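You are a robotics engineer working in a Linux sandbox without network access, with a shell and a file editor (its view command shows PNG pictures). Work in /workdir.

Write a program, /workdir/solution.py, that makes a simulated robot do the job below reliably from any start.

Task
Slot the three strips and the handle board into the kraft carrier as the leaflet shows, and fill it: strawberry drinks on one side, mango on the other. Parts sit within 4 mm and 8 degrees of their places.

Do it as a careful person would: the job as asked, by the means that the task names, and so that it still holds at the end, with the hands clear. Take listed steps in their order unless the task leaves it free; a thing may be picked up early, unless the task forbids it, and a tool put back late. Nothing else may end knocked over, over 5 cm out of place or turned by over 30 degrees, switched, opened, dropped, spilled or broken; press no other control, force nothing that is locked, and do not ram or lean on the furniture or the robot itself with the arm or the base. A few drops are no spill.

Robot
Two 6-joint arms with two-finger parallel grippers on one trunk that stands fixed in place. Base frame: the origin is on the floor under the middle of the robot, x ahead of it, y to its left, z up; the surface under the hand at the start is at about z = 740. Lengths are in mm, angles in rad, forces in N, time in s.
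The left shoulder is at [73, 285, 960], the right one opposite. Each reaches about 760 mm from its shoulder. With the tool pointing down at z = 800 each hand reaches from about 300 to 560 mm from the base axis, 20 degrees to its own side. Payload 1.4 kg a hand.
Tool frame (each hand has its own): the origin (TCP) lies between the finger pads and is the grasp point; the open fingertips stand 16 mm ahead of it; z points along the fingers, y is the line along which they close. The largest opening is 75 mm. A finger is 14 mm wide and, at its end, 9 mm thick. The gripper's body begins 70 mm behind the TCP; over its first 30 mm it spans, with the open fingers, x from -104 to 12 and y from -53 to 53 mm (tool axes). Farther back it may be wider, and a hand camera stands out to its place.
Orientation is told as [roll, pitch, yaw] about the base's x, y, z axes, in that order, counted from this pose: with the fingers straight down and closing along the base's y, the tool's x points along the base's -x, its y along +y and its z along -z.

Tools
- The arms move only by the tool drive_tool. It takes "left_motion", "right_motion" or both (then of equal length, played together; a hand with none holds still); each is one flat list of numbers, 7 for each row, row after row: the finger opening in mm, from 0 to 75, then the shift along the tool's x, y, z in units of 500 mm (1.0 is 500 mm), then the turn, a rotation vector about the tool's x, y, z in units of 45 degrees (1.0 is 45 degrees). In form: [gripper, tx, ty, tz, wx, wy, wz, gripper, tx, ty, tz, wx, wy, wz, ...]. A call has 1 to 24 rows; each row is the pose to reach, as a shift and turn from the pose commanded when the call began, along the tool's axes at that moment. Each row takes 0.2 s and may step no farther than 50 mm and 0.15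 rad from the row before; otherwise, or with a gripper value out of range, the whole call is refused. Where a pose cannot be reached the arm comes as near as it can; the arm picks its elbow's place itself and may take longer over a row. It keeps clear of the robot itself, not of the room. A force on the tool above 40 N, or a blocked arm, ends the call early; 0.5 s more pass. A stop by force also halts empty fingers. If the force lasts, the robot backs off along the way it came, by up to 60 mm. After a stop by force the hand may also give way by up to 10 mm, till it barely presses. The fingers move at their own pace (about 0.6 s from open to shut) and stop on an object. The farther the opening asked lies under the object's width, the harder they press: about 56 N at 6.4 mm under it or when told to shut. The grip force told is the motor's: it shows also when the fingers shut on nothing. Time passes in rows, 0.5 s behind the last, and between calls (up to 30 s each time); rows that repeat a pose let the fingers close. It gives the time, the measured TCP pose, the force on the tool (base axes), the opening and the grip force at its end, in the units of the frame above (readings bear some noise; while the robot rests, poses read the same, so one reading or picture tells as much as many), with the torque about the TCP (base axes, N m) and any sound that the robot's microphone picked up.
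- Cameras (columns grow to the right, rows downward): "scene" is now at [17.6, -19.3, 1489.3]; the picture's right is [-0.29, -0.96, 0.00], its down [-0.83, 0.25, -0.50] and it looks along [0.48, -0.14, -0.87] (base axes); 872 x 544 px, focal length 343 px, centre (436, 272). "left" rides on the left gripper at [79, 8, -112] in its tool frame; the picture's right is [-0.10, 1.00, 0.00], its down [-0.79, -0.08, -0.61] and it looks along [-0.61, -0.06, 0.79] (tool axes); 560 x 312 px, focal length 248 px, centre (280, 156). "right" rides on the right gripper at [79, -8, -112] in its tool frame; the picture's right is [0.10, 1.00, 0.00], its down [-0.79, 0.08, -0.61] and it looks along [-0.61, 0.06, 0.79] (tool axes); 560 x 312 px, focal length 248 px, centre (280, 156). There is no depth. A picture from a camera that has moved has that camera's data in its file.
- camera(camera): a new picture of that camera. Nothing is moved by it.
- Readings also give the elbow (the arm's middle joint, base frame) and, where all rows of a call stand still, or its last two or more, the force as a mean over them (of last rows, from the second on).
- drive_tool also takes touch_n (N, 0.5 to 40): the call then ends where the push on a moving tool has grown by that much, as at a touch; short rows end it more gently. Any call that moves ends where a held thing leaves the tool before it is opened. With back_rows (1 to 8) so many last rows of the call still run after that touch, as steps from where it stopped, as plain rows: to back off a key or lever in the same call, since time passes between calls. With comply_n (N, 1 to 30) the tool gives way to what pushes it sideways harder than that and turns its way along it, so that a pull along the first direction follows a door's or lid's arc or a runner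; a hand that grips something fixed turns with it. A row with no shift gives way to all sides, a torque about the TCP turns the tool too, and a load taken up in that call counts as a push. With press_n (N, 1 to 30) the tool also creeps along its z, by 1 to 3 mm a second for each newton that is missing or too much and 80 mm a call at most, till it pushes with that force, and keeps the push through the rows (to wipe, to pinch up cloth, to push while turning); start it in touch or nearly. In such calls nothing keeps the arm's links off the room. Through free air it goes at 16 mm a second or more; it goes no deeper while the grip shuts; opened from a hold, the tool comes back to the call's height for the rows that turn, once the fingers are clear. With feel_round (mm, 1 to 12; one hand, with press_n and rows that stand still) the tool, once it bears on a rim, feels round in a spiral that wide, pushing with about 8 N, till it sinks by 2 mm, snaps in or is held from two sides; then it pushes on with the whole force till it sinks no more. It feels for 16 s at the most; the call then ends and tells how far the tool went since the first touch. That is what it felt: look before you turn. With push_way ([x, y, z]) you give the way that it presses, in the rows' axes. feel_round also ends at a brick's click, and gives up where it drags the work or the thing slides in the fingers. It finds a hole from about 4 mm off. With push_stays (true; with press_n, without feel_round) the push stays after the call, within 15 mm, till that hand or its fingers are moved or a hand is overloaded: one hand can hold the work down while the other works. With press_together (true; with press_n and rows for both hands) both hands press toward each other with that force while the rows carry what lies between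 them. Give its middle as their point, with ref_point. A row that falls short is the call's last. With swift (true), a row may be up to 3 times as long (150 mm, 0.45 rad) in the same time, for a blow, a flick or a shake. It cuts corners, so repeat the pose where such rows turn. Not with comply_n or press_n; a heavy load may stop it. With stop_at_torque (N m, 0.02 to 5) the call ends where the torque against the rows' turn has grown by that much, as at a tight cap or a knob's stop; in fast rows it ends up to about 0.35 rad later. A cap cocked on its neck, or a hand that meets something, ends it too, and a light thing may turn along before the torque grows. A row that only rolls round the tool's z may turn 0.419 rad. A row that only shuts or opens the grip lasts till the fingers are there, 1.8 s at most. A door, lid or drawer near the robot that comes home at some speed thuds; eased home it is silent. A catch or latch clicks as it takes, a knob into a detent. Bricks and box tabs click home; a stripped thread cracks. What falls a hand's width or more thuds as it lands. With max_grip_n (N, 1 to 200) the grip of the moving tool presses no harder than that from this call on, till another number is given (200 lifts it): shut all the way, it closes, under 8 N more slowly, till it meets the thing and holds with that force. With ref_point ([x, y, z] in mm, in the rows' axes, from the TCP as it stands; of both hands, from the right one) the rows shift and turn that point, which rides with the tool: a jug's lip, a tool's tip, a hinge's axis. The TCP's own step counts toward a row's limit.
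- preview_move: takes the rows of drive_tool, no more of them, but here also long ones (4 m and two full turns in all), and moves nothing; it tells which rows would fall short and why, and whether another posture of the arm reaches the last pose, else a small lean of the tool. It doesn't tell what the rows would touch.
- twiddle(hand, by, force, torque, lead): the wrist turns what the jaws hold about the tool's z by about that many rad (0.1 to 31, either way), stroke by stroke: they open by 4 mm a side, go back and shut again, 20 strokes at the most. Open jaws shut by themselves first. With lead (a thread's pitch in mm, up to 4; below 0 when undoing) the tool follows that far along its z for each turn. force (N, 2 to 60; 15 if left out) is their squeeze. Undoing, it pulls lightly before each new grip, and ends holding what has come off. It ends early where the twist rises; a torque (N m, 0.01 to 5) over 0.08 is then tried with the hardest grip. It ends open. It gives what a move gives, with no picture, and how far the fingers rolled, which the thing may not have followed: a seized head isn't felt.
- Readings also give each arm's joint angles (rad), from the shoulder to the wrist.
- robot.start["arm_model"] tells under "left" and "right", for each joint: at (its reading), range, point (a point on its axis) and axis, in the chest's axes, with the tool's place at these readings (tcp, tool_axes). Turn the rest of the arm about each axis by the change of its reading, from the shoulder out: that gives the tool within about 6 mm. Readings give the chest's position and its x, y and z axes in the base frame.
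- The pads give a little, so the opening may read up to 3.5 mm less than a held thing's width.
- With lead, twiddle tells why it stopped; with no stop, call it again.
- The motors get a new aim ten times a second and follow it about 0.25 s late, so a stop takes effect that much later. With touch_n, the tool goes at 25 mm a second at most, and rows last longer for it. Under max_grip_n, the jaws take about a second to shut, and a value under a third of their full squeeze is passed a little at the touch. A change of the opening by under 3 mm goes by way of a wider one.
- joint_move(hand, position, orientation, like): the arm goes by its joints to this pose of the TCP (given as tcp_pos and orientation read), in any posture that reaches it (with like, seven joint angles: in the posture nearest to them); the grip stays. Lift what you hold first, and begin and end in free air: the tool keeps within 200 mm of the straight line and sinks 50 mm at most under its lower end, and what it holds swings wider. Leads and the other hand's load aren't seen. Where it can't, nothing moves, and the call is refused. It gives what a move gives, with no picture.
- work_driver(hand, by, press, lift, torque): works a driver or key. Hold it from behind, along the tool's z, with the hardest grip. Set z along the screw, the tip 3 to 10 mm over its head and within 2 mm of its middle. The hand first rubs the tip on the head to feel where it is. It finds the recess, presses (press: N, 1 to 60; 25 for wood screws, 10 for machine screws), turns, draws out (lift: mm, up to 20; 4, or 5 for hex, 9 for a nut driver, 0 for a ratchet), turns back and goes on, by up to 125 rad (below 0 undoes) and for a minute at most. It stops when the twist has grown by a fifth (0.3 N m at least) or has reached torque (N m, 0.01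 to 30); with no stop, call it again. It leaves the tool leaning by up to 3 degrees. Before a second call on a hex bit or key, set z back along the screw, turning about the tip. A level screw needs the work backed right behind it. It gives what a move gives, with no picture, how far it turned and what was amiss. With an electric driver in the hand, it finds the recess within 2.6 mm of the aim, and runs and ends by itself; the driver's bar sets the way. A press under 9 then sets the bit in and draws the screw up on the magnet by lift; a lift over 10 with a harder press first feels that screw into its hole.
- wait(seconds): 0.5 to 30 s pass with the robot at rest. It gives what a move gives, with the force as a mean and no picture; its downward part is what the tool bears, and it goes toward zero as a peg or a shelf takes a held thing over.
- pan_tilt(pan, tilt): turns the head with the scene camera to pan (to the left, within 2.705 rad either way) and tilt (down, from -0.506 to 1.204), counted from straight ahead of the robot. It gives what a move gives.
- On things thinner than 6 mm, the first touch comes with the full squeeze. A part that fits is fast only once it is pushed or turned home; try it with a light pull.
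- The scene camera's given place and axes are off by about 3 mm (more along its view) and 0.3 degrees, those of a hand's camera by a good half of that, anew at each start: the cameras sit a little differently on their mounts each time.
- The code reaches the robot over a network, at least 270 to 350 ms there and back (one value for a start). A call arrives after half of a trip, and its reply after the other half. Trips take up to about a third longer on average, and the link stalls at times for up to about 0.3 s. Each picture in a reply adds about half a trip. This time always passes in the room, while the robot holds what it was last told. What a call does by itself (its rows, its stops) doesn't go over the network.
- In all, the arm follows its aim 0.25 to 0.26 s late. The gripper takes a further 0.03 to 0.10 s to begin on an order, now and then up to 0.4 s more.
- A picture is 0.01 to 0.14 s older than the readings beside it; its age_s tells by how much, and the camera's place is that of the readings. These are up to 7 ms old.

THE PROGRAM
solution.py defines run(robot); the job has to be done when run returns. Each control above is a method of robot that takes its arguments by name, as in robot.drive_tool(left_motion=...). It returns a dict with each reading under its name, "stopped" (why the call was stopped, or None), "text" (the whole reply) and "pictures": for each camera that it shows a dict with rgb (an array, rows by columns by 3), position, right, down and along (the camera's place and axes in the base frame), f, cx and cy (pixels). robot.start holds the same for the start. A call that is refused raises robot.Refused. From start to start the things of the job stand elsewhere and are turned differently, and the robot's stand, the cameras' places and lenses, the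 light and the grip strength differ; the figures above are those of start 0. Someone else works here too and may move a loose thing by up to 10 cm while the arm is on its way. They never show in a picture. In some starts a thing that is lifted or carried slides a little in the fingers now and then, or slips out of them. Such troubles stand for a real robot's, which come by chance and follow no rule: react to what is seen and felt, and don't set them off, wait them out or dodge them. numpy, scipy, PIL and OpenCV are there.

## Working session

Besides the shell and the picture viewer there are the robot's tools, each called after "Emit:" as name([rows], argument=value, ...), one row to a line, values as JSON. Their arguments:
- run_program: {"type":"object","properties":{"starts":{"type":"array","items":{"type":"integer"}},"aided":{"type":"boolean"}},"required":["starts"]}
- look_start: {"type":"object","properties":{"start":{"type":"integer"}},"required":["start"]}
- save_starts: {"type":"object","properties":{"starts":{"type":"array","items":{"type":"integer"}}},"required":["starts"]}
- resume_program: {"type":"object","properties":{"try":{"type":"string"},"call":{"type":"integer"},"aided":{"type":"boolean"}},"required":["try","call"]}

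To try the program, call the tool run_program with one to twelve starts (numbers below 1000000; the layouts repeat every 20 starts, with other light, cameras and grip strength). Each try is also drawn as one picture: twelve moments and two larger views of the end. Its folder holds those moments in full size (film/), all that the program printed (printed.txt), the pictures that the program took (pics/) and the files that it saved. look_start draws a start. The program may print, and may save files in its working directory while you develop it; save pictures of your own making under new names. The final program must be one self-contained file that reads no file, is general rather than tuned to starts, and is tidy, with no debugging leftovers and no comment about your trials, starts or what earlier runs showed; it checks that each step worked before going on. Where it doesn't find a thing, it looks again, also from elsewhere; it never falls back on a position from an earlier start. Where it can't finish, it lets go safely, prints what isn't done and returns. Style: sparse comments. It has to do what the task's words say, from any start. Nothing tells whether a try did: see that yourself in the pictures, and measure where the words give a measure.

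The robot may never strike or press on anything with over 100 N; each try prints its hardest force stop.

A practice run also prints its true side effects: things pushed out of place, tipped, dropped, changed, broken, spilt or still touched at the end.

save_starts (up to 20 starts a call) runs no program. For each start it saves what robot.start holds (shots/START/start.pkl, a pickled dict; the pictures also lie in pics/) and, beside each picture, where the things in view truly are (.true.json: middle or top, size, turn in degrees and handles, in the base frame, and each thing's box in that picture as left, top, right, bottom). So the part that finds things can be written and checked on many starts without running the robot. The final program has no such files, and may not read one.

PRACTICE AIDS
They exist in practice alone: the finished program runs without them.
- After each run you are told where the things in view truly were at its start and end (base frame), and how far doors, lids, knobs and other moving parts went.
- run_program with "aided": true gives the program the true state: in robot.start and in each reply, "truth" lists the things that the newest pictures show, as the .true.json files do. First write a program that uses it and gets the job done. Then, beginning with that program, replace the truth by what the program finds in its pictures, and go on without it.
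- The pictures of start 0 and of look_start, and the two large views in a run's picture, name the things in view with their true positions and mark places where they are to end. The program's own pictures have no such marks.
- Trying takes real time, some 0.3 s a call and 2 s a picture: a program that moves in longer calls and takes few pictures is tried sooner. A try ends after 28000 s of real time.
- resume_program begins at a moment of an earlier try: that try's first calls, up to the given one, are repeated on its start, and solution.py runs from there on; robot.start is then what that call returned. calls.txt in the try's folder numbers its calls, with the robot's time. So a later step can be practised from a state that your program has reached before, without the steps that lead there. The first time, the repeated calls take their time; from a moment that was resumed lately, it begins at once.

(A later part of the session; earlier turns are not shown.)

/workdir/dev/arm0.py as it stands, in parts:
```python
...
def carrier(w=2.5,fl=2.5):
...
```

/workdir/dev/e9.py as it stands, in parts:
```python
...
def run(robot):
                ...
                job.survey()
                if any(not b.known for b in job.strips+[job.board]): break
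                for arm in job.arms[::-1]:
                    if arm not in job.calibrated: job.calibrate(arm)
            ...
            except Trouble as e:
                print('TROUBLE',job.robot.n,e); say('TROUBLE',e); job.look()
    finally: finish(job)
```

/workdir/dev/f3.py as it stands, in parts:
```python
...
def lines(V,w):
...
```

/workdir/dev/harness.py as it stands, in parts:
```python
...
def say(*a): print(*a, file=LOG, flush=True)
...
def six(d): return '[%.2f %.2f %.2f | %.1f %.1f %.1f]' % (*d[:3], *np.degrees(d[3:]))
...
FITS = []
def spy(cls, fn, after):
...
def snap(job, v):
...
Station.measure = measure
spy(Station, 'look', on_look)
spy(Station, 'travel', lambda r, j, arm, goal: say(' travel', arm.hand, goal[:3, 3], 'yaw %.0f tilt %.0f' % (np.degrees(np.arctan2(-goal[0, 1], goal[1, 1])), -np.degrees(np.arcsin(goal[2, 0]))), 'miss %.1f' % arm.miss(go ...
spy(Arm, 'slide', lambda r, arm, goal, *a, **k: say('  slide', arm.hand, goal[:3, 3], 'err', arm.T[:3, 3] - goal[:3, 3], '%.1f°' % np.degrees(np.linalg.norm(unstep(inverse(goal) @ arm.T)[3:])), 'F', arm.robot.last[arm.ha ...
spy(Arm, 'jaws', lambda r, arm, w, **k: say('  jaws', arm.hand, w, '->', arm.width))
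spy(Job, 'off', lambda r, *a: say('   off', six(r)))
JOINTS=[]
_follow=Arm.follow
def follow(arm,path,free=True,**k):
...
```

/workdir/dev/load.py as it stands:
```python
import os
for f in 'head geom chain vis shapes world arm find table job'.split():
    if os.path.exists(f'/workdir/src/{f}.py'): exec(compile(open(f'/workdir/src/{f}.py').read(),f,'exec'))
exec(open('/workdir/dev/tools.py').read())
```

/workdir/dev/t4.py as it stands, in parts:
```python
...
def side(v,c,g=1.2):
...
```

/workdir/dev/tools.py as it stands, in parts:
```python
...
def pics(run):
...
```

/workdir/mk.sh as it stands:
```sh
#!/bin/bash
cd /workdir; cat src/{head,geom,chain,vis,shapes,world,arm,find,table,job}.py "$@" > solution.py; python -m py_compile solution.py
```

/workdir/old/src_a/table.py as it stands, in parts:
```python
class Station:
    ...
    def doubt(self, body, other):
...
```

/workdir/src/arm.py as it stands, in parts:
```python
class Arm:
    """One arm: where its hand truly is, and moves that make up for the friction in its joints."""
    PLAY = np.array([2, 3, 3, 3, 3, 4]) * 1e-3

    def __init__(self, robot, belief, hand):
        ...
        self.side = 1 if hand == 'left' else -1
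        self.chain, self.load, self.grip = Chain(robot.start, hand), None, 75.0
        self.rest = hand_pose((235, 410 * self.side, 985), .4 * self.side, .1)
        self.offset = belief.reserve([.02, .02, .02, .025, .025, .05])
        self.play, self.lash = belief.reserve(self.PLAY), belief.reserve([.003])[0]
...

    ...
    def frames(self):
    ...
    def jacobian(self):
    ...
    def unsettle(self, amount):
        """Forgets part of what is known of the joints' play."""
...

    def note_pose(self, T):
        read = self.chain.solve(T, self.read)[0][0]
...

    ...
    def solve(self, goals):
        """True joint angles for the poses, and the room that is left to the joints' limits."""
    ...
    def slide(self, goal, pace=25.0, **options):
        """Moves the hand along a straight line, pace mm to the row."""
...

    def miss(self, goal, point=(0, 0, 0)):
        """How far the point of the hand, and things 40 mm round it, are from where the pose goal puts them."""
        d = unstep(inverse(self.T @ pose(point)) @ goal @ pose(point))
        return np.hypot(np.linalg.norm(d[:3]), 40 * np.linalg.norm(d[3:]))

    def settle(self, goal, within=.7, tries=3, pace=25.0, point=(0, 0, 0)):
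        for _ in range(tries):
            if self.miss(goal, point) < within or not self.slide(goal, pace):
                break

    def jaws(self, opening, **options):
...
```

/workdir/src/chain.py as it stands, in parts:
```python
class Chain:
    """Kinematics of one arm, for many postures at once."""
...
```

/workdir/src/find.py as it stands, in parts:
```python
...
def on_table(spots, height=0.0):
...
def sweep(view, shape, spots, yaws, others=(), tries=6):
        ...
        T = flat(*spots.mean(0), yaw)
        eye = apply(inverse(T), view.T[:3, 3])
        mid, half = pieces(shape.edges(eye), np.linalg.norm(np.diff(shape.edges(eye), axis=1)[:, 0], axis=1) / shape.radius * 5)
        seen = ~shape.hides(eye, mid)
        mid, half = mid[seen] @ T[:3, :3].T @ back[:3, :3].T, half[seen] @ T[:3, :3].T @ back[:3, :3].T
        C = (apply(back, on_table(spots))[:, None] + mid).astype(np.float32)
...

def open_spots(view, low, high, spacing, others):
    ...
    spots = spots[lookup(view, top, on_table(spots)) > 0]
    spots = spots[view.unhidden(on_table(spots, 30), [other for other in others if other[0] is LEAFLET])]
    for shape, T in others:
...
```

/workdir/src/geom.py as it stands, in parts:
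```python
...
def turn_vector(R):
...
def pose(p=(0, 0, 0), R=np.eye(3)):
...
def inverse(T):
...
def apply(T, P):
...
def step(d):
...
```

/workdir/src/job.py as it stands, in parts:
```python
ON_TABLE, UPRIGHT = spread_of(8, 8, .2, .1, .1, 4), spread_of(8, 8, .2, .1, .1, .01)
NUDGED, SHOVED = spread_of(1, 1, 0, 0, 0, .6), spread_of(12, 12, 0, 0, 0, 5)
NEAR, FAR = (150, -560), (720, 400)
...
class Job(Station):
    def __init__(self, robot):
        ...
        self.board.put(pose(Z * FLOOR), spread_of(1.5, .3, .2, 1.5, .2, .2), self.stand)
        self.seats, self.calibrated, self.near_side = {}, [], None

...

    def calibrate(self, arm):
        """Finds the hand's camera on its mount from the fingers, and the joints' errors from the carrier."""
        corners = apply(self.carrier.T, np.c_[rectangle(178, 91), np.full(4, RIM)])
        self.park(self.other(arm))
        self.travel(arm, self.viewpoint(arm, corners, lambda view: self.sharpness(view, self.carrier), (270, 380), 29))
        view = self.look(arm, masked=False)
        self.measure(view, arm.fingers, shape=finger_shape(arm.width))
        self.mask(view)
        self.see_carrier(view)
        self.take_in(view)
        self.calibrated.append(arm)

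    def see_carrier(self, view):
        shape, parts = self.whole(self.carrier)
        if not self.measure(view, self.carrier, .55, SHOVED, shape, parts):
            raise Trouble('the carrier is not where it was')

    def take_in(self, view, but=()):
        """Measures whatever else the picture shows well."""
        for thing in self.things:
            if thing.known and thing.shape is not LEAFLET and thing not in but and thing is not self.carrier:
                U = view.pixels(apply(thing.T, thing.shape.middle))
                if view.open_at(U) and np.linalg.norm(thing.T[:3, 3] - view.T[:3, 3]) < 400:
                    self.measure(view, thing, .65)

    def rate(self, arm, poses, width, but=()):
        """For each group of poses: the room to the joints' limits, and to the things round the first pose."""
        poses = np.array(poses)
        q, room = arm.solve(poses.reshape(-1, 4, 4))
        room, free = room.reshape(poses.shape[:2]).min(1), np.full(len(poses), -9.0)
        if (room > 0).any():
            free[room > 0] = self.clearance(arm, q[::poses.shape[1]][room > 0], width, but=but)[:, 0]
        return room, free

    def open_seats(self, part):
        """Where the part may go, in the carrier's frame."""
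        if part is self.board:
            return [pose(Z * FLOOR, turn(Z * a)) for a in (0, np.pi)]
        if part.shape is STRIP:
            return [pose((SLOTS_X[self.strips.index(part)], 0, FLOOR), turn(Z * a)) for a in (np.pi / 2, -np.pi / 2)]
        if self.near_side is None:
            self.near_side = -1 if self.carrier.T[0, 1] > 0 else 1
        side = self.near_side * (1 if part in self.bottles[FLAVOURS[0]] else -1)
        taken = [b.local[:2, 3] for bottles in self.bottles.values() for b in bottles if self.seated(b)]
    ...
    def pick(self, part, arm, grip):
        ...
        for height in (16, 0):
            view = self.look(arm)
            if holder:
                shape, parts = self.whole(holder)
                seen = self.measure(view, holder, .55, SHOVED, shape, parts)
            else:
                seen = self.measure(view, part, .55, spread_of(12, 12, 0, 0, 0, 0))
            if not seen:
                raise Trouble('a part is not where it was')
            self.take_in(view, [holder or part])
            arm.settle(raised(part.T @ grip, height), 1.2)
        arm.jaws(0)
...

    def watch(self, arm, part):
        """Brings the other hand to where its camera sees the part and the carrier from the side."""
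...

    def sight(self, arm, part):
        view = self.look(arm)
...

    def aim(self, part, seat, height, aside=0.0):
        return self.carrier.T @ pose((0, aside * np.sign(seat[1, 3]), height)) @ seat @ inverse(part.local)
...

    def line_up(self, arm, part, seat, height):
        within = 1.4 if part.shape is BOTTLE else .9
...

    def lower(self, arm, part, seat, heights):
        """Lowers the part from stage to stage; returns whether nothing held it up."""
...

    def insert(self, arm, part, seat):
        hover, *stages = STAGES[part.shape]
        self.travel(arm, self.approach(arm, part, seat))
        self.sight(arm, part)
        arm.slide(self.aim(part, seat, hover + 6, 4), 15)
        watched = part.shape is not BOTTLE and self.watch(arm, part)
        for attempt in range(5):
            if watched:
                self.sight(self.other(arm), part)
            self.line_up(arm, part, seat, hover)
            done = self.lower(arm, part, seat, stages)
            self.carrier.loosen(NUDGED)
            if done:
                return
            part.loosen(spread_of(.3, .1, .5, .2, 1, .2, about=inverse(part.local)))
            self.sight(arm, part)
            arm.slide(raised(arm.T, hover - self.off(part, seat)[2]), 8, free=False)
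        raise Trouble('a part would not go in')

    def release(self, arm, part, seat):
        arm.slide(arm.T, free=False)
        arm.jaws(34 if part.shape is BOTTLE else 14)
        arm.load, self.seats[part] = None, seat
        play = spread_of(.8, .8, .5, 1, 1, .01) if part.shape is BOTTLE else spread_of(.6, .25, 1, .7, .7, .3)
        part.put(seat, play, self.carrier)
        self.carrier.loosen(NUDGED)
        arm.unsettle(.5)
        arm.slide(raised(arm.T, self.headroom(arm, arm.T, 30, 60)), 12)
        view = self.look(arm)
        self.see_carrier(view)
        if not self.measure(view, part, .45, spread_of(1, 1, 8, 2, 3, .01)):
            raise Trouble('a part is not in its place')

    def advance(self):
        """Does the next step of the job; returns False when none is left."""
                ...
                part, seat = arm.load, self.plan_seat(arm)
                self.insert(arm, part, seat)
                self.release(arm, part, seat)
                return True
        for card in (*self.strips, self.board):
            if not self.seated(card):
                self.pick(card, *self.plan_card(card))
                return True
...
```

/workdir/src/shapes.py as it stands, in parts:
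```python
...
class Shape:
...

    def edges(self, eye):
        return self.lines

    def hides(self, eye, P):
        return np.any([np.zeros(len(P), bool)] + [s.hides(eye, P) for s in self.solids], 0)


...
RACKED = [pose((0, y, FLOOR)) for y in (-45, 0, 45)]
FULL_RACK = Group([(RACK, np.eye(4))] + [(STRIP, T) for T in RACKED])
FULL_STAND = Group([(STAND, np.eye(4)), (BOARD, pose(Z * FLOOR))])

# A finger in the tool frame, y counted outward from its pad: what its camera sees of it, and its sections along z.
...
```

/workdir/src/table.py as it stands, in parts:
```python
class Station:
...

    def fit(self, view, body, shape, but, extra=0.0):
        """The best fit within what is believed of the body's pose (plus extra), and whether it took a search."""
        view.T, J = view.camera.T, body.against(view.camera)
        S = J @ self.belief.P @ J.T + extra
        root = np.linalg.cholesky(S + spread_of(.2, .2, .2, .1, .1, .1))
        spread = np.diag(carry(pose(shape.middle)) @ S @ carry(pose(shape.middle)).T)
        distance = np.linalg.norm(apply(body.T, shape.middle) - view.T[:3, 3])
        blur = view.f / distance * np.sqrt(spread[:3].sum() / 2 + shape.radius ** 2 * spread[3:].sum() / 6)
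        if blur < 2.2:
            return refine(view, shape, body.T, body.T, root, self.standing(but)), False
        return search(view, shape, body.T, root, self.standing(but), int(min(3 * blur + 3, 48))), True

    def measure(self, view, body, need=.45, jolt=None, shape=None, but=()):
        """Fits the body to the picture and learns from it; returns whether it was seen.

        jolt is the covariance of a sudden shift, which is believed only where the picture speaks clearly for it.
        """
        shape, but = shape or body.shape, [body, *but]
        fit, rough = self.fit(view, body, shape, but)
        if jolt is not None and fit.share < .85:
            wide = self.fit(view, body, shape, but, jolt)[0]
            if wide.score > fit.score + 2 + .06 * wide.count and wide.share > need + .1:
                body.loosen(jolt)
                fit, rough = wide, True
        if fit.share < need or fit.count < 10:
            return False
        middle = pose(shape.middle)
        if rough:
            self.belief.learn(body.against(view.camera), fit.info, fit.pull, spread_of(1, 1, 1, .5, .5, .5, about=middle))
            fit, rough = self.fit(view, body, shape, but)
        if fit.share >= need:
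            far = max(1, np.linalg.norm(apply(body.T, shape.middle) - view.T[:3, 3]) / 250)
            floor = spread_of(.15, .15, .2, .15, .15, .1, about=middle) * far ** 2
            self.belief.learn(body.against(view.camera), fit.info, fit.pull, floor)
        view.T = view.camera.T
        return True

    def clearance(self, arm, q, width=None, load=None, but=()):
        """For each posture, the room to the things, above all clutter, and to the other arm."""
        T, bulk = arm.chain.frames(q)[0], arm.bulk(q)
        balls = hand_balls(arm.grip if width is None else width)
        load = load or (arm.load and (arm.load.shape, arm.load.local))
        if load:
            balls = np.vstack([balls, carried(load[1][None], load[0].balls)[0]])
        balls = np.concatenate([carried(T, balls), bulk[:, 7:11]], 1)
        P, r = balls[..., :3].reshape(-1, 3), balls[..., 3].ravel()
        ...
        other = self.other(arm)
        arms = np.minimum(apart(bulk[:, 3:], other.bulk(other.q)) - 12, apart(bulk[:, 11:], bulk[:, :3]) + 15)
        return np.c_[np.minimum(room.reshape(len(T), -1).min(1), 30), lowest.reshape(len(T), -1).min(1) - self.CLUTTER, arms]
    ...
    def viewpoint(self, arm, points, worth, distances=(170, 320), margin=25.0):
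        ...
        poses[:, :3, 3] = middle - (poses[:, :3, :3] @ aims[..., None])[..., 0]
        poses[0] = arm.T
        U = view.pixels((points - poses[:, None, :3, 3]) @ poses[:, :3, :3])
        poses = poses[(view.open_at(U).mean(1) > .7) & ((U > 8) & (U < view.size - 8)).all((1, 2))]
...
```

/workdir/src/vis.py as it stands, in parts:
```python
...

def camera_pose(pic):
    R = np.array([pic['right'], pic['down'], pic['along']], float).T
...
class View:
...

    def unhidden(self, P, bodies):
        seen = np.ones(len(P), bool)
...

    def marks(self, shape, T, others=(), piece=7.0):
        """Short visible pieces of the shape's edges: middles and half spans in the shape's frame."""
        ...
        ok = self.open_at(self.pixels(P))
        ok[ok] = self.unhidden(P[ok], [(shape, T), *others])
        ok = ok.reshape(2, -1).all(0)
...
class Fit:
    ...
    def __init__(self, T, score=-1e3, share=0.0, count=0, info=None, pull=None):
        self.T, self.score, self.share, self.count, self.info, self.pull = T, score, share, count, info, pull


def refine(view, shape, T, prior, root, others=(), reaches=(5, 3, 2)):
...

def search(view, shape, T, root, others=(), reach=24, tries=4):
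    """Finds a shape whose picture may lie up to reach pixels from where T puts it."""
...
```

```bash
cd /workdir; cp -r src old/src_b; python - <<'E'
s=open('src/vis.py').read()
a=s.index("    def unhidden("); b=s.index("    def marks(")
s=s[:a]+s[b:]
s=s.replace("ok[ok] = self.unhidden(P[ok], [(shape, T), *others])","ok[ok] = ~hidden(self.T[:3, 3], P[ok], [(shape, T), *others])")
s=s.replace('''def camera_pose(pic):''','''def hidden(eye, P, bodies):
    """Which of the points one of the bodies, each a shape and its pose, hides from the eye."""
    out = np.zeros(len(P), bool)
    for shape, T in bodies:
        back = inverse(T)
        e, Q = apply(back, eye), apply(back, P)
        near = ~out & (np.linalg.norm(np.cross(unit(Q - e), shape.middle - e), axis=1) < shape.radius)
        if near.any():
            out[near] = shape.hides(e, Q[near])
    return out


def camera_pose(pic):''')
a=s.index("def search(")
s=s[:a]+'''def search(view, shape, T, root, others=(), tries=6):
    """Like refine, but tries poses all over the range that root allows wherever that is wider than a few pixels."""
    mid, half = view.marks(shape, T, others)
    if len(mid) < 6:
        return Fit(T)
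    some = np.linspace(0, len(mid) - 1, min(len(mid), 220)).astype(int)
    U, _, n = view.normals(T, mid[some], half[some])
    A = np.stack([view.jacobian(T, mid[some], np.tile(e, (len(U), 1))) for e in np.eye(2)], 1) @ root
    _, sizes, axes = np.linalg.svd((A * n[..., None]).sum(1) / np.sqrt(len(U)), full_matrices=False)
    if sizes[0] < 1.3:
        return refine(view, shape, T, T, root, others)
    pitch = 1.4
    while np.prod(2 * np.floor(3.3 * sizes / pitch) + 1) > 1.2e5:
        pitch *= 1.1
    x = np.stack(np.meshgrid(*(np.arange(-k, k + 1) * pitch / max(size, 1e-6) for size, k in
                               zip(sizes, np.floor(3.3 * sizes / pitch)))), -1).reshape(-1, 6)
    x = x[(x ** 2).sum(1) < 14]
    maps = view.slope_maps() * view.free
    maps[:, [0, -1]] = maps[:, :, [0, -1]] = 0
    kind = np.rint(np.arctan2(n[:, 1], n[:, 0]) / np.pi * 12).astype(int) % 12
    scores, shifts = -.0015 * (x ** 2).sum(1), (x @ axes).astype(np.float32)
    for k, u, a in zip(kind, U.astype(np.float32) + .5, A.astype(np.float32)):
        column, row = (np.clip(shifts @ a[i] + u[i], 0, view.size[i] - 1).astype(np.int32) for i in (0, 1))
        scores += maps[k][row, column] / len(U)
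    fits = [refine(view, shape, T, T, root, others)]
    for _ in range(tries):
        i = scores.argmax()
        if scores[i] > -1:
            fits.append(refine(view, shape, T @ step(root @ shifts[i]), T, root, others))
        scores[np.linalg.norm((x - x[i]) * sizes, axis=1) < max(3.5, 1.5 * pitch)] = -1
    best = max(fits, key=lambda fit: fit.score)
    best.rough = True
    return best
'''
s=s.replace("        self.T, self.score, self.share, self.count, self.info, self.pull = T, score, share, count, info, pull\n","        self.T, self.score, self.share, self.count, self.info, self.pull = T, score, share, count, info, pull\n        self.rough = False\n")
open('src/vis.py','w').write(s)

s=open('src/find.py').read()
s=s.replace("spots = spots[view.unhidden(on_table(spots, 30), [other for other in others if other[0] is LEAFLET])]","spots = spots[~hidden(view.T[:3, 3], on_table(spots, 30), [other for other in others if other[0] is LEAFLET])]")
s=s.replace('''        eye = apply(inverse(T), view.T[:3, 3])
        mid, half = pieces(shape.edges(eye), np.linalg.norm(np.diff(shape.edges(eye), axis=1)[:, 0], axis=1) / shape.radius * 5)
''','''        eye = apply(inverse(T), view.T[:3, 3])
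        edges = shape.edges(eye)
        mid, half = pieces(edges, np.linalg.norm(edges[:, 1] - edges[:, 0], axis=1) / shape.radius * 5)
''')
open('src/find.py','w').write(s)

s=open('src/shapes.py').read()
s=s.replace('''    def hides(self, eye, P):
        return np.any([shape.hides(apply(inverse(T), eye), apply(inverse(T), P)) for shape, T in self.parts], 0)
''','''    def edges(self, eye):
        return np.vstack([apply(T, shape.edges(apply(inverse(T), eye))) for shape, T in self.parts])

    def hides(self, eye, P):
        return hidden(eye, P, self.parts)
''')
s=s.replace('''FULL_RACK = Group([(RACK, np.eye(4))] + [(STRIP, T) for T in RACKED])
FULL_STAND = Group([(STAND, np.eye(4)), (BOARD, pose(Z * FLOOR))])
''','')
open('src/shapes.py','w').write(s)

s=open('src/arm.py').read()
s=s.replace("    PLAY = np.array([2, 3, 3, 3, 3, 4]) * 1e-3\n","    OFFSET, PLAY = np.array([22, 18, 18, 32, 30, 50]) * 1e-3, np.array([2, 3, 3, 3, 3, 4]) * 1e-3\n")
s=s.replace("belief.reserve([.02, .02, .02, .025, .025, .05])","belief.reserve(self.OFFSET)")
s=s.replace('''    def note_pose(''','''    def doubt(self, share):
        self.belief.P[self.offset, self.offset] += (share * self.OFFSET) ** 2

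    def note_pose(''')
open('src/arm.py','w').write(s)

s=open('src/table.py').read()
a=s.index("    def fit("); b=s.index("    def clearance(")
s=s[:a]+'''    def fit(self, view, body, shape, but, extra=0.0):
        """The best fit within what is believed of the body's pose, widened by the covariance extra."""
        view.T, J = view.camera.T, body.against(view.camera)
        root = np.linalg.cholesky(J @ self.belief.P @ J.T + extra + spread_of(.2, .2, .2, .1, .1, .1))
        return search(view, shape, body.T, root, self.standing(but))

    def measure(self, view, body, need=.45, jolt=None, shape=None, but=()):
        """Fits the body to the picture and learns from it; returns whether it was seen.

        jolt is the covariance of a sudden shift, which is believed only where the picture speaks clearly for it.
        """
        shape, but = shape or body.shape, [body, *but]
        fit, jolted = self.fit(view, body, shape, but), False
        if jolt is not None and fit.share < .8:
            wide = self.fit(view, body, shape, but, jolt)
            if wide.score > fit.score + 2 + .06 * wide.count and wide.share > need + .1:
                body.loosen(jolt)
                fit, jolted = wide, True
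        if fit.share < need or fit.count < 15:
            return False
        middle = pose(shape.middle)
        if fit.rough:
            self.belief.learn(body.against(view.camera), fit.info, fit.pull, spread_of(1, 1, 1, .5, .5, .5, about=middle))
            fit = self.fit(view, body, shape, but)
        if fit.share >= need:
            far = max(1, np.linalg.norm(apply(body.T, shape.middle) - view.T[:3, 3]) / 250)
            floor = spread_of(.15, .15, .2, .15, .15, .1, about=middle) * far ** 2
            self.belief.learn(body.against(view.camera), fit.info, fit.pull, floor)
        view.T = view.camera.T
        return True

    def locate(self, view, but=()):
        """Finds roughly where the camera is, from all that stands on the table taken as one rigid thing."""
        things = [thing for thing in self.things if thing.known and thing.shape is not LEAFLET and thing not in but
                  and thing.parent not in self.arms]
        anchor = min(things, key=lambda thing: np.linalg.norm(thing.T[:3, 3] - apply(view.T, Z * 200)))
        shape = Group([(thing.shape, inverse(anchor.T) @ thing.T) for thing in things])
        fit = self.fit(view, anchor, shape, things, spread_of(1, 1, 1, .3, .3, .3))
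        if fit.share < .42 or fit.count < 80:
            return False
        self.belief.learn(anchor.against(view.camera), fit.info, fit.pull, spread_of(2, 2, 2, .6, .6, .6))
        view.T = view.camera.T
        return True

'''+s[b:]
open('src/table.py','w').write(s)
E
cat > dev/c1.py <<'E'
exec(open('dev/load.py').read())
class R: pass
def start_of(run):
    s=int(run.split('start')[-1])%20; r=R(); r.start=pickle.load(open(f'shots/{s}/start.pkl','rb')); return r
def pic_of(e): return dict(e['pic'],rgb=cv2.imdecode(e['pic']['rgb'],1))
LOG=[]
_fit=Station.fit
def fit(*a,**k):
    f=_fit(*a,**k); LOG.append(f); return f
Station.fit=fit
import copy
if __name__=='__main__':
  rng=np.random.default_rng(int(sys.argv[1]))
  for run in sys.argv[3:]:
    P=pics(run); r=start_of(run); j=Job(r)
    r.camera=lambda camera:dict(pictures={camera:pic_of(P[r.i])}); j.park=lambda a:None
    for a in j.arms: a.read=a.solve(a.rest)[0][0]
    r.i=0; t0=time.time(); j.survey(); print(run,'survey %.1f'%(time.time()-t0))
    for i in (1,2):
        arm=j.arms[P[i]['hand']=='right']; r.i=i; out=[]
        arm.read=arm.solve(camera_pose(P[i]['pic'])@inverse(arm.mount))[0][0]
        saved=(j.belief.x.copy(),j.belief.P.copy(),[b.local.copy() for b in j.belief.bodies]); ref=None
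        for k in range(int(sys.argv[2])):
            j.belief.x[:]=saved[0]; j.belief.P[:]=saved[1]
            for b,l in zip(j.belief.bodies,saved[2]): b.local=l.copy()
            if k: j.belief.x[arm.offset]=ref[1]+rng.normal(size=6)*arm.OFFSET*1.1
            v=j.look(arm,masked=False); j.measure(v,arm.fingers,shape=finger_shape(arm.width)); j.mask(v); T0=v.camera.T; LOG.clear(); t0=time.time()
            ok=j.locate(v); f=LOG[0]; t1=time.time()-t0; LOG.clear()
            sh,parts=j.whole(j.carrier); ok2=j.measure(v,j.carrier,.55,None,sh,parts); g=LOG[-1]
            M=inverse(v.camera.T)@j.carrier.T
            if not k: ref=(M,j.belief.x[arm.offset].copy())
            d=unstep(inverse(ref[0])@M); e=unstep(inverse(T0)@v.camera.T)
            out.append('(%.0f°) %.2f/%d>%.2f d%.1f'%(np.degrees(np.linalg.norm(e[3:])),f.share,f.count,g.share,np.linalg.norm(d[:3])))
        print('  ',arm.hand[0],'%.1fs'%t1,' | '.join(out))
        j.belief.x[:]=saved[0]; j.belief.P[:]=saved[1]
        for b,l in zip(j.belief.bodies,saved[2]): b.local=l.copy()
        arm.read=arm.solve(arm.rest)[0][0]
E
python dev/c1.py 0 6 runs/013_start* runs/01[01]_start1
```

```text
runs/013_start0 survey 6.2
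   r 0.9s (3°) 0.69/861>0.76 d0.0 | (2°) 0.68/862>0.76 d0.0 | (3°) 0.68/862>0.76 d0.1 | (4°) 0.68/861>0.76 d0.0 | (4°) 0.68/861>0.76 d0.1 | (3°) 0.68/859>0.76 d0.0
   l 0.8s (4°) 0.72/595>0.78 d0.0 | (3°) 0.72/593>0.78 d0.1 | (7°) 0.72/593>0.78 d0.1 | (5°) 0.72/595>0.78 d0.1 | (1°) 0.72/593>0.78 d0.1 | (4°) 0.72/593>0.78 d0.1
runs/013_start2 survey 5.9
   r 0.6s (2°) 0.70/529>0.87 d0.0 | (1°) 0.72/526>0.87 d0.0 | (3°) 0.70/529>0.87 d0.1 | (3°) 0.71/529>0.87 d0.1 | (4°) 0.70/529>0.87 d0.1 | (7°) 0.70/529>0.87 d0.0
   l 0.4s (3°) 0.66/528>0.75 d0.0 | (4°) 0.65/524>0.74 d0.1 | (7°) 0.66/523>0.74 d0.1 | (4°) 0.65/521>0.74 d0.1 | (4°) 0.65/521>0.74 d0.0 | (3°) 0.64/529>0.75 d0.1
runs/013_start3 survey 6.2
   r 0.7s (2°) 0.75/518>0.82 d0.0 | (4°) 0.74/522>0.82 d0.1 | (3°) 0.74/520>0.82 d0.0 | (5°) 0.74/519>0.82 d0.1 | (5°) 0.75/518>0.82 d0.0 | (5°) 0.74/521>0.82 d0.0
   l 0.7s (4°) 0.78/797>0.87 d0.0 | (5°) 0.78/799>0.86 d0.1 | (6°) 0.78/796>0.86 d0.3 | (4°) 0.77/795>0.87 d0.1 | (3°) 0.77/795>0.86 d0.1 | (4°) 0.77/798>0.87 d0.1
runs/013_start4 survey 6.8
   r 0.7s (7°) 0.74/711>0.83 d0.0 | (2°) 0.74/714>0.84 d0.1 | (5°) 0.74/711>0.83 d0.1 | (5°) 0.74/711>0.83 d0.1 | (4°) 0.74/712>0.83 d0.1 | (4°) 0.74/713>0.84 d0.1
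   l 0.7s (2°) 0.70/499>0.83 d0.0 | (3°) 0.69/504>0.83 d0.0 | (7°) 0.69/504>0.82 d0.1 | (3°) 0.69/504>0.83 d0.0 | (7°) 0.70/497>0.83 d0.2 | (8°) 0.69/508>0.83 d0.2
runs/013_start5 survey 6.7
   r 0.8s (3°) 0.62/860>0.69 d0.0 | (3°) 0.62/861>0.69 d0.1 | (1°) 0.62/856>0.69 d0.0 | (3°) 0.63/857>0.69 d0.1 | (2°) 0.63/861>0.69 d0.0 | (4°) 0.62/857>0.69 d0.0
   l 0.8s (1°) 0.80/643>0.85 d0.0 | (5°) 0.80/643>0.85 d0.1 | (2°) 0.80/644>0.85 d0.1 | (5°) 0.80/643>0.85 d0.0 | (5°) 0.80/639>0.85 d0.1 | (5°) 0.80/643>0.85 d0.0
runs/013_start6 survey 6.5
   r 0.6s (4°) 0.65/572>0.70 d0.0 | (6°) 0.64/569>0.70 d0.2 | (1°) 0.65/572>0.70 d0.2 | (3°) 0.65/572>0.70 d0.3 | (2°) 0.64/576>0.70 d0.4 | (2°) 0.64/571>0.70 d0.1
   l 1.0s (3°) 0.75/748>0.86 d0.0 | (2°) 0.75/750>0.86 d0.1 | (4°) 0.75/749>0.86 d0.1 | (3°) 0.75/748>0.86 d0.1 | (6°) 0.75/748>0.86 d0.0 | (2°) 0.75/748>0.86 d0.1
runs/010_start1 survey 6.7
   r 0.7s (5°) 0.72/477>0.84 d0.0 | (3°) 0.73/484>0.84 d0.1 | (1°) 0.72/477>0.84 d0.1 | (2°) 0.73/479>0.84 d0.1 | (4°) 0.73/481>0.84 d0.1 | (4°) 0.72/477>0.84 d0.1
   l 0.8s (4°) 0.77/404>0.80 d0.0 | (2°) 0.77/404>0.80 d0.0 | (1°) 0.77/404>0.80 d0.1 | (7°) 0.77/403>0.81 d0.1 | (8°) 0.77/404>0.81 d0.1 | (2°) 0.77/404>0.80 d0.1
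runs/011_start1 survey 7.1
   r 0.6s (5°) 0.72/469>0.84 d0.0 | (6°) 0.72/473>0.85 d0.1 | (5°) 0.72/468>0.85 d0.0 | (5°) 0.72/469>0.85 d0.1 | (7°) 0.72/468>0.84 d0.1 | (1°) 0.72/471>0.85 d0.1
   l 0.8s (4°) 0.79/751>0.89 d0.0 | (3°) 0.79/750>0.89 d0.1 | (6°) 0.79/749>0.89 d0.1 | (4°) 0.79/748>0.89 d0.1 | (7°) 0.80/745>0.89 d0.1 | (7°) 0.79/748>0.89 d0.1
```

```bash
cd /workdir; python - <<'E'
s=open('src/table.py').read()
s=s.replace('''    def clearance(self, arm, q, width=None, load=None, but=()):
        """For each posture, the room to the things, above all clutter, and to the other arm."""
        T, bulk = arm.chain.frames(q)[0], arm.bulk(q)
        balls = hand_balls(arm.grip if width is None else width)
        load = load or (arm.load and (arm.load.shape, arm.load.local))
        if load:
            balls = np.vstack([balls, carried(load[1][None], load[0].balls)[0]])
''','''    def clearance(self, arm, q, width=None, but=()):
        """For each posture, the room to the things, above all clutter, and to the other arm."""
        T, bulk = arm.chain.frames(q)[0], arm.bulk(q)
        balls = hand_balls(arm.grip if width is None else width)
        if arm.load and arm.load not in but:
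            balls = np.vstack([balls, carried(arm.load.local[None], arm.load.shape.balls)[0]])
''')
s=s.replace("fit, jolted = self.fit(view, body, shape, but), False","fit = self.fit(view, body, shape, but)").replace("fit, jolted = wide, True","fit = wide")
open('src/table.py','w').write(s)

s=open('src/job.py').read()
s=s.replace("self.seats, self.calibrated, self.near_side = {}, [], None","self.homes = {card: (card.parent, card.local) for card in (*self.strips, self.board)}\n        self.seats, self.calibrated, self.near_side = {}, [], None")
a=s.index("    def calibrate("); b=s.index("    def take_in(")
s=s[:a]+'''    def calibrate(self, arm):
        """Finds the hand's camera on its mount from the fingers, and the joints' errors from the things."""
        for _ in range(3):
            self.face(arm, self.carrier, (270, 380), 29)
            view = self.look(arm, masked=False)
            if arm.grip > 60:
                self.measure(view, arm.fingers, shape=finger_shape(arm.width))
            self.mask(view)
            if self.locate(view):
                self.take_in(view)
                self.calibrated.append(arm)
                return
        raise Trouble(f'the {arm.hand} camera does not find the things')

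    def face(self, arm, body, distances=(170, 280), margin=25.0):
        """Brings the hand's camera to a new place with a good view of the body."""
        self.park(self.other(arm))
        points = apply(body.T, body.shape.lines[::len(body.shape.lines) // 12, 0])
        T = self.viewpoint(arm, points, lambda view: self.sharpness(view, body), distances, margin, stay=False)
        if T is None:
            raise Trouble(f'the {arm.hand} hand finds no place to look from')
        self.travel(arm, T)

    def arrive(self, arm):
        """A first picture after a long way."""
        view = self.look(arm)
        self.locate(view)
        return view

    def see(self, view, body):
        """Measures a thing with what stands in it; returns whether it is in the picture's field at all."""
        shape, parts = self.whole(body)
        if len(view.marks(shape, body.T, self.standing(parts))[0]) < 35:
            return False
        if not self.measure(view, body, .55, SHOVED_ROUND if body.shape is BOTTLE else SHOVED, shape, parts):
            raise Trouble('a thing is not where it was')
        return True

'''+s[b:]
s=s.replace("NUDGED, SHOVED = spread_of(1, 1, 0, 0, 0, .6), spread_of(12, 12, 0, 0, 0, 5)","NUDGED, SHOVED, SHOVED_ROUND = spread_of(1, 1, 0, 0, 0, .6), spread_of(8, 8, 0, 0, 0, 4), spread_of(8, 8, 0, 0, 0, 0)")
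a=s.index("    def take_in("); b=s.index("    def rate(")
s=s[:a]+'''    def take_in(self, view, but=()):
        """Measures whatever else the picture shows well."""
        for thing in self.things:
            if thing.known and thing.parent is None and thing.shape is not LEAFLET and thing not in but:
                U = view.pixels(apply(thing.T, thing.shape.middle))
                if view.open_at(U) and np.linalg.norm(thing.T[:3, 3] - view.T[:3, 3]) < 400:
                    shape, parts = self.whole(thing)
                    self.measure(view, thing, .65, shape=shape, but=parts)

    def find_lost(self, card):
        """Looks for a card that left the fingers: in its holder, and in its seat."""
        for holder, T in (self.homes[card], (self.carrier, self.open_seats(card)[0])):
            for arm in self.arms:
                card.put(T, spread_of(4, .4, 2, 2, 2, .5), holder)
                self.face(arm, card)
                card.known = False
                view = self.arrive(arm)
                self.see(view, holder)
                card.known = self.measure(view, card, .58)
                if card.known:
                    self.seats[card] = self.open_seats(card)[0]
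                    return
                break
        raise Trouble('a card is lost')

'''+s[b:]
s=s.replace('''            view = self.look(arm)
            if holder:
                shape, parts = self.whole(holder)
                seen = self.measure(view, holder, .55, SHOVED, shape, parts)
            else:
                seen = self.measure(view, part, .55, spread_of(12, 12, 0, 0, 0, 0))
            if not seen:
                raise Trouble('a part is not where it was')
            self.take_in(view, [holder or part])
''','''            view = self.arrive(arm) if height else self.look(arm)
            self.see(view, holder or part)
            if holder:
                self.measure(view, part, .6)
            self.take_in(view, [holder or part])
''')
a=s.index("    def sight("); b=s.index("    def aim(")
s=s[:a]+'''    def sight(self, part, views):
        seen = [self.see(view, self.carrier) for view in views]
        for view in views:
            self.see_load(view, part)
        return any(seen)

'''+s[b:]
a=s.index("    def line_up("); b=s.index("    def lower(")
s=s[:a]+'''    def line_up(self, arm, part, seat, height, eyes):
        within = 1.3 if part.shape is BOTTLE else .9
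        for _ in range(4):
            arm.settle(self.aim(part, seat, height), within, point=part.local[:3, 3], rise=.3)
            if not self.sight(part, [self.look(eye) for eye in eyes]):
                raise Trouble('no camera sees the carrier')
            d = self.off(part, seat)
            if np.abs(d[:2]).max() < 1.3 * within and np.abs(d[3:]).max() < .025 * within:
                break

'''+s[b:]
a=s.index("    def insert("); b=s.index("    def advance(")
s=s[:a]+'''    def insert(self, arm, part, seat):
        hover, *stages = STAGES[part.shape]
        self.travel(arm, self.approach(arm, part, seat))
        eyes = [arm]
        if (not self.sight(part, [self.arrive(arm)]) or part.shape is not BOTTLE) and self.watch(arm, part, seat):
            eyes.append(self.other(arm))
            self.sight(part, [self.arrive(eyes[1])])
        arm.slide(self.aim(part, seat, hover + 6, 4), 15)
        for _ in range(5):
            self.line_up(arm, part, seat, hover, eyes)
            done = self.lower(arm, part, seat, stages)
            self.carrier.loosen(NUDGED)
            if done:
                return eyes
            part.loosen(spread_of(.3, .1, .5, .2, 1, .2, about=inverse(part.local)))
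            arm.slide(raised(arm.T, hover - self.off(part, seat)[2]), 8, free=False)
            self.sight(part, [self.look(eye) for eye in eyes])
        raise Trouble('a part would not go in')

    def release(self, arm, part, seat, eyes):
        arm.slide(arm.T, free=False)
        arm.jaws(34 if part.shape is BOTTLE else 14)
        arm.load, self.seats[part] = None, seat
        play = spread_of(.8, .8, .5, 1, 1, .01) if part.shape is BOTTLE else spread_of(.6, .25, 1, .7, .7, .3)
        part.put(seat, play, self.carrier)
        self.carrier.loosen(NUDGED)
        arm.unsettle(.5)
        arm.slide(raised(arm.T, self.headroom(arm, arm.T, 30, 60)), 12)
        view = self.look(eyes[-1])
        if not (self.see(view, self.carrier) and self.measure(view, part, .45, spread_of(1, 1, 8, 2, 3, .01))):
            raise Trouble('a part is not in its place')

'''+s[b:]
s=s.replace('''                self.insert(arm, part, seat)
                self.release(arm, part, seat)
''','''                self.release(arm, part, seat, self.insert(arm, part, seat))
''')
s=s.replace('''            if not self.seated(card):
''','''            if not card.known:
                self.find_lost(card)
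            if not self.seated(card):
''')
a=s.index("    def watch("); b=s.index("    def sight(")
s=s[:a]+'''    def watch(self, arm, part, seat):
        """Brings the other hand to where its camera will see the part go into the carrier from the side."""
        other, read = self.other(arm), arm.read
        low = self.aim(part, seat, 30)
        arm.read = arm.chain.solve(low, arm.q)[0][0] - arm.q + read
        points = np.vstack([apply(part.T, part.shape.lines[::5, 0]), apply(self.carrier.T, np.c_[rectangle(100, 80), np.full(4, RIM)])])
        T = self.viewpoint(other, points, lambda view: self.sharpness(view, part) + .5 * self.sharpness(view, self.carrier))
        arm.read = read
        if T is not None and other.miss(T) > 1:
            self.travel(other, T)
        return T is not None

'''+s[b:]
open('src/job.py','w').write(s)
E
grep -n "def viewpoint" -A32 src/table.py | head -5
```

```text
194:    def viewpoint(self, arm, points, worth, distances=(170, 320), margin=25.0):
195-        """A free pose from which the hand's camera sees the points, the best by worth(view)."""
196-        n, middle = 900, points.mean(0)
197-        draw = lambda low, high: self.random.uniform(low, high, n)
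198-        bearing = np.arctan2(*(middle - arm.chain.points[0])[1::-1])
```

```bash
cd /workdir; python - <<'E'
s=open('src/job.py').read()
a=s.index("    def watch("); b=s.index("    def sight(")
s=s[:a]+'''    def watch(self, arm, part, seat):
        """Has the other hand look at the part and the carrier from the side; returns that hand in a list, if it can."""
        other = self.other(arm)
        points = np.vstack([apply(part.T, part.shape.lines[::5, 0]), apply(self.carrier.T, np.c_[rectangle(100, 80), np.full(4, RIM)])])
        arm.ahead = arm.chain.solve([self.aim(part, seat, height) for height in (0, 45)], arm.q)[0]
        try:
            T = self.viewpoint(other, points, lambda view: self.sharpness(view, part) + .5 * self.sharpness(view, self.carrier))
        finally:
            arm.ahead = []
        if T is None:
            self.park(other)
            return []
        if other.miss(T) > 1:
            self.travel(other, T)
        self.sight(part, [self.arrive(other)])
        return [other]

    def unsure(self, part):
        """The doubt in where the part's foot is over the carrier."""
        J = part.against(self.carrier)[:2]
        return np.sqrt(np.linalg.eigvalsh(J @ self.belief.P @ J.T)[-1])

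'''+s[b:]
s=s.replace('''        eyes = [arm]
        if (not self.sight(part, [self.arrive(arm)]) or part.shape is not BOTTLE) and self.watch(arm, part, seat):
            eyes.append(self.other(arm))
            self.sight(part, [self.arrive(eyes[1])])
        arm.slide(self.aim(part, seat, hover + 6, 4), 15)
''','''        blind = not self.sight(part, [self.arrive(arm)])
        if blind:
            self.watch(arm, part, seat)
        arm.slide(self.aim(part, seat, hover + 6, 4), 15)
        eyes = [arm] + (self.watch(arm, part, seat) if blind or part.shape is not BOTTLE or self.unsure(part) > 1.2 else [])
''')
open('src/job.py','w').write(s)
s=open('src/table.py').read()
s=s.replace("apart(bulk[:, 3:], other.bulk(other.q)) - 12","apart(bulk[:, 3:], other.bulk([other.q, *other.ahead]).reshape(1, -1, 4)) - 12")
s=s.replace("distances=(170, 320), margin=25.0):","distances=(170, 320), margin=25.0, stay=True):")
s=s.replace("        poses[0] = arm.T\n","        if stay:\n            poses[0] = arm.T\n")
open('src/table.py','w').write(s)
s=open('src/arm.py').read()
s=s.replace("self.chain, self.load, self.grip = Chain(robot.start, hand), None, 75.0","self.chain, self.load, self.grip, self.ahead = Chain(robot.start, hand), None, 75.0, []")
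s=s.replace('''    def miss(self, goal, point=(0, 0, 0)):
        """How far the point of the hand, and things 40 mm round it, are from where the pose goal puts them."""
        d = unstep(inverse(self.T @ pose(point)) @ goal @ pose(point))
        return np.hypot(np.linalg.norm(d[:3]), 40 * np.linalg.norm(d[3:]))

    def settle(self, goal, within=.7, tries=3, pace=25.0, point=(0, 0, 0)):
        for _ in range(tries):
            if self.miss(goal, point) < within or not self.slide(goal, pace):
''','''    def miss(self, goal, point=(0, 0, 0), rise=1.0):
        """How far the point of the hand, and things 40 mm round it, are from the goal; height counts rise times."""
        shift = (apply(goal, point) - apply(self.T, point)) * (1, 1, rise)
        return np.hypot(np.linalg.norm(shift), 40 * np.linalg.norm(turn_vector(goal[:3, :3].T @ self.T[:3, :3])))

    def settle(self, goal, within, point=(0, 0, 0), rise=1.0):
        for _ in range(4):
            if self.miss(goal, point, rise) < within or not self.slide(goal):
''')
open('src/arm.py','w').write(s)
s=open('src/job.py').read()
s=s.replace("arm.settle(raised(part.T @ grip, height), 1.2)","arm.settle(raised(part.T @ grip, height), 2.5 if height else 1.3)")
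open('src/job.py','w').write(s)
s=open('dev/harness.py').read()
s=s.replace("spy(Station, 'look', on_look)","""spy(Station, 'look', on_look)
_locate = Station.locate
def locate(job, v, *a, **k):
    FITS.clear(); T0 = v.camera.T; ok = _locate(job, v, *a, **k); snap(job, v)
    say('     locate', 'ok' if ok else 'FAIL', ' '.join('%.2f/%d' % (f.share, f.count) for f in FITS), six(unstep(inverse(T0) @ v.camera.T))); return ok
Station.locate = locate
spy(Job, 'unsure', lambda r, *a: say('   unsure %.2f' % r))""")
s=s.replace("spy(Job, 'off', lambda r, *a: say('   off', six(r)))","spy(Job, 'off', lambda r, j, p, s: p.parent is j.carrier or say('   off', six(r)))")
open('dev/harness.py','w').write(s)
s=open('dev/e9.py').read()
s=s.replace("                if any(not b.known for b in job.strips+[job.board]): break\n","").replace("range(5)","range(4)")
s=s.replace("say('TROUBLE',e); job.look()","say('TROUBLE',e); job.look()\n                if 'lost' in str(e): break")
open('dev/e9.py','w').write(s)
E
./mk.sh dev/harness.py dev/e9.py
```

```text
(no output)
```

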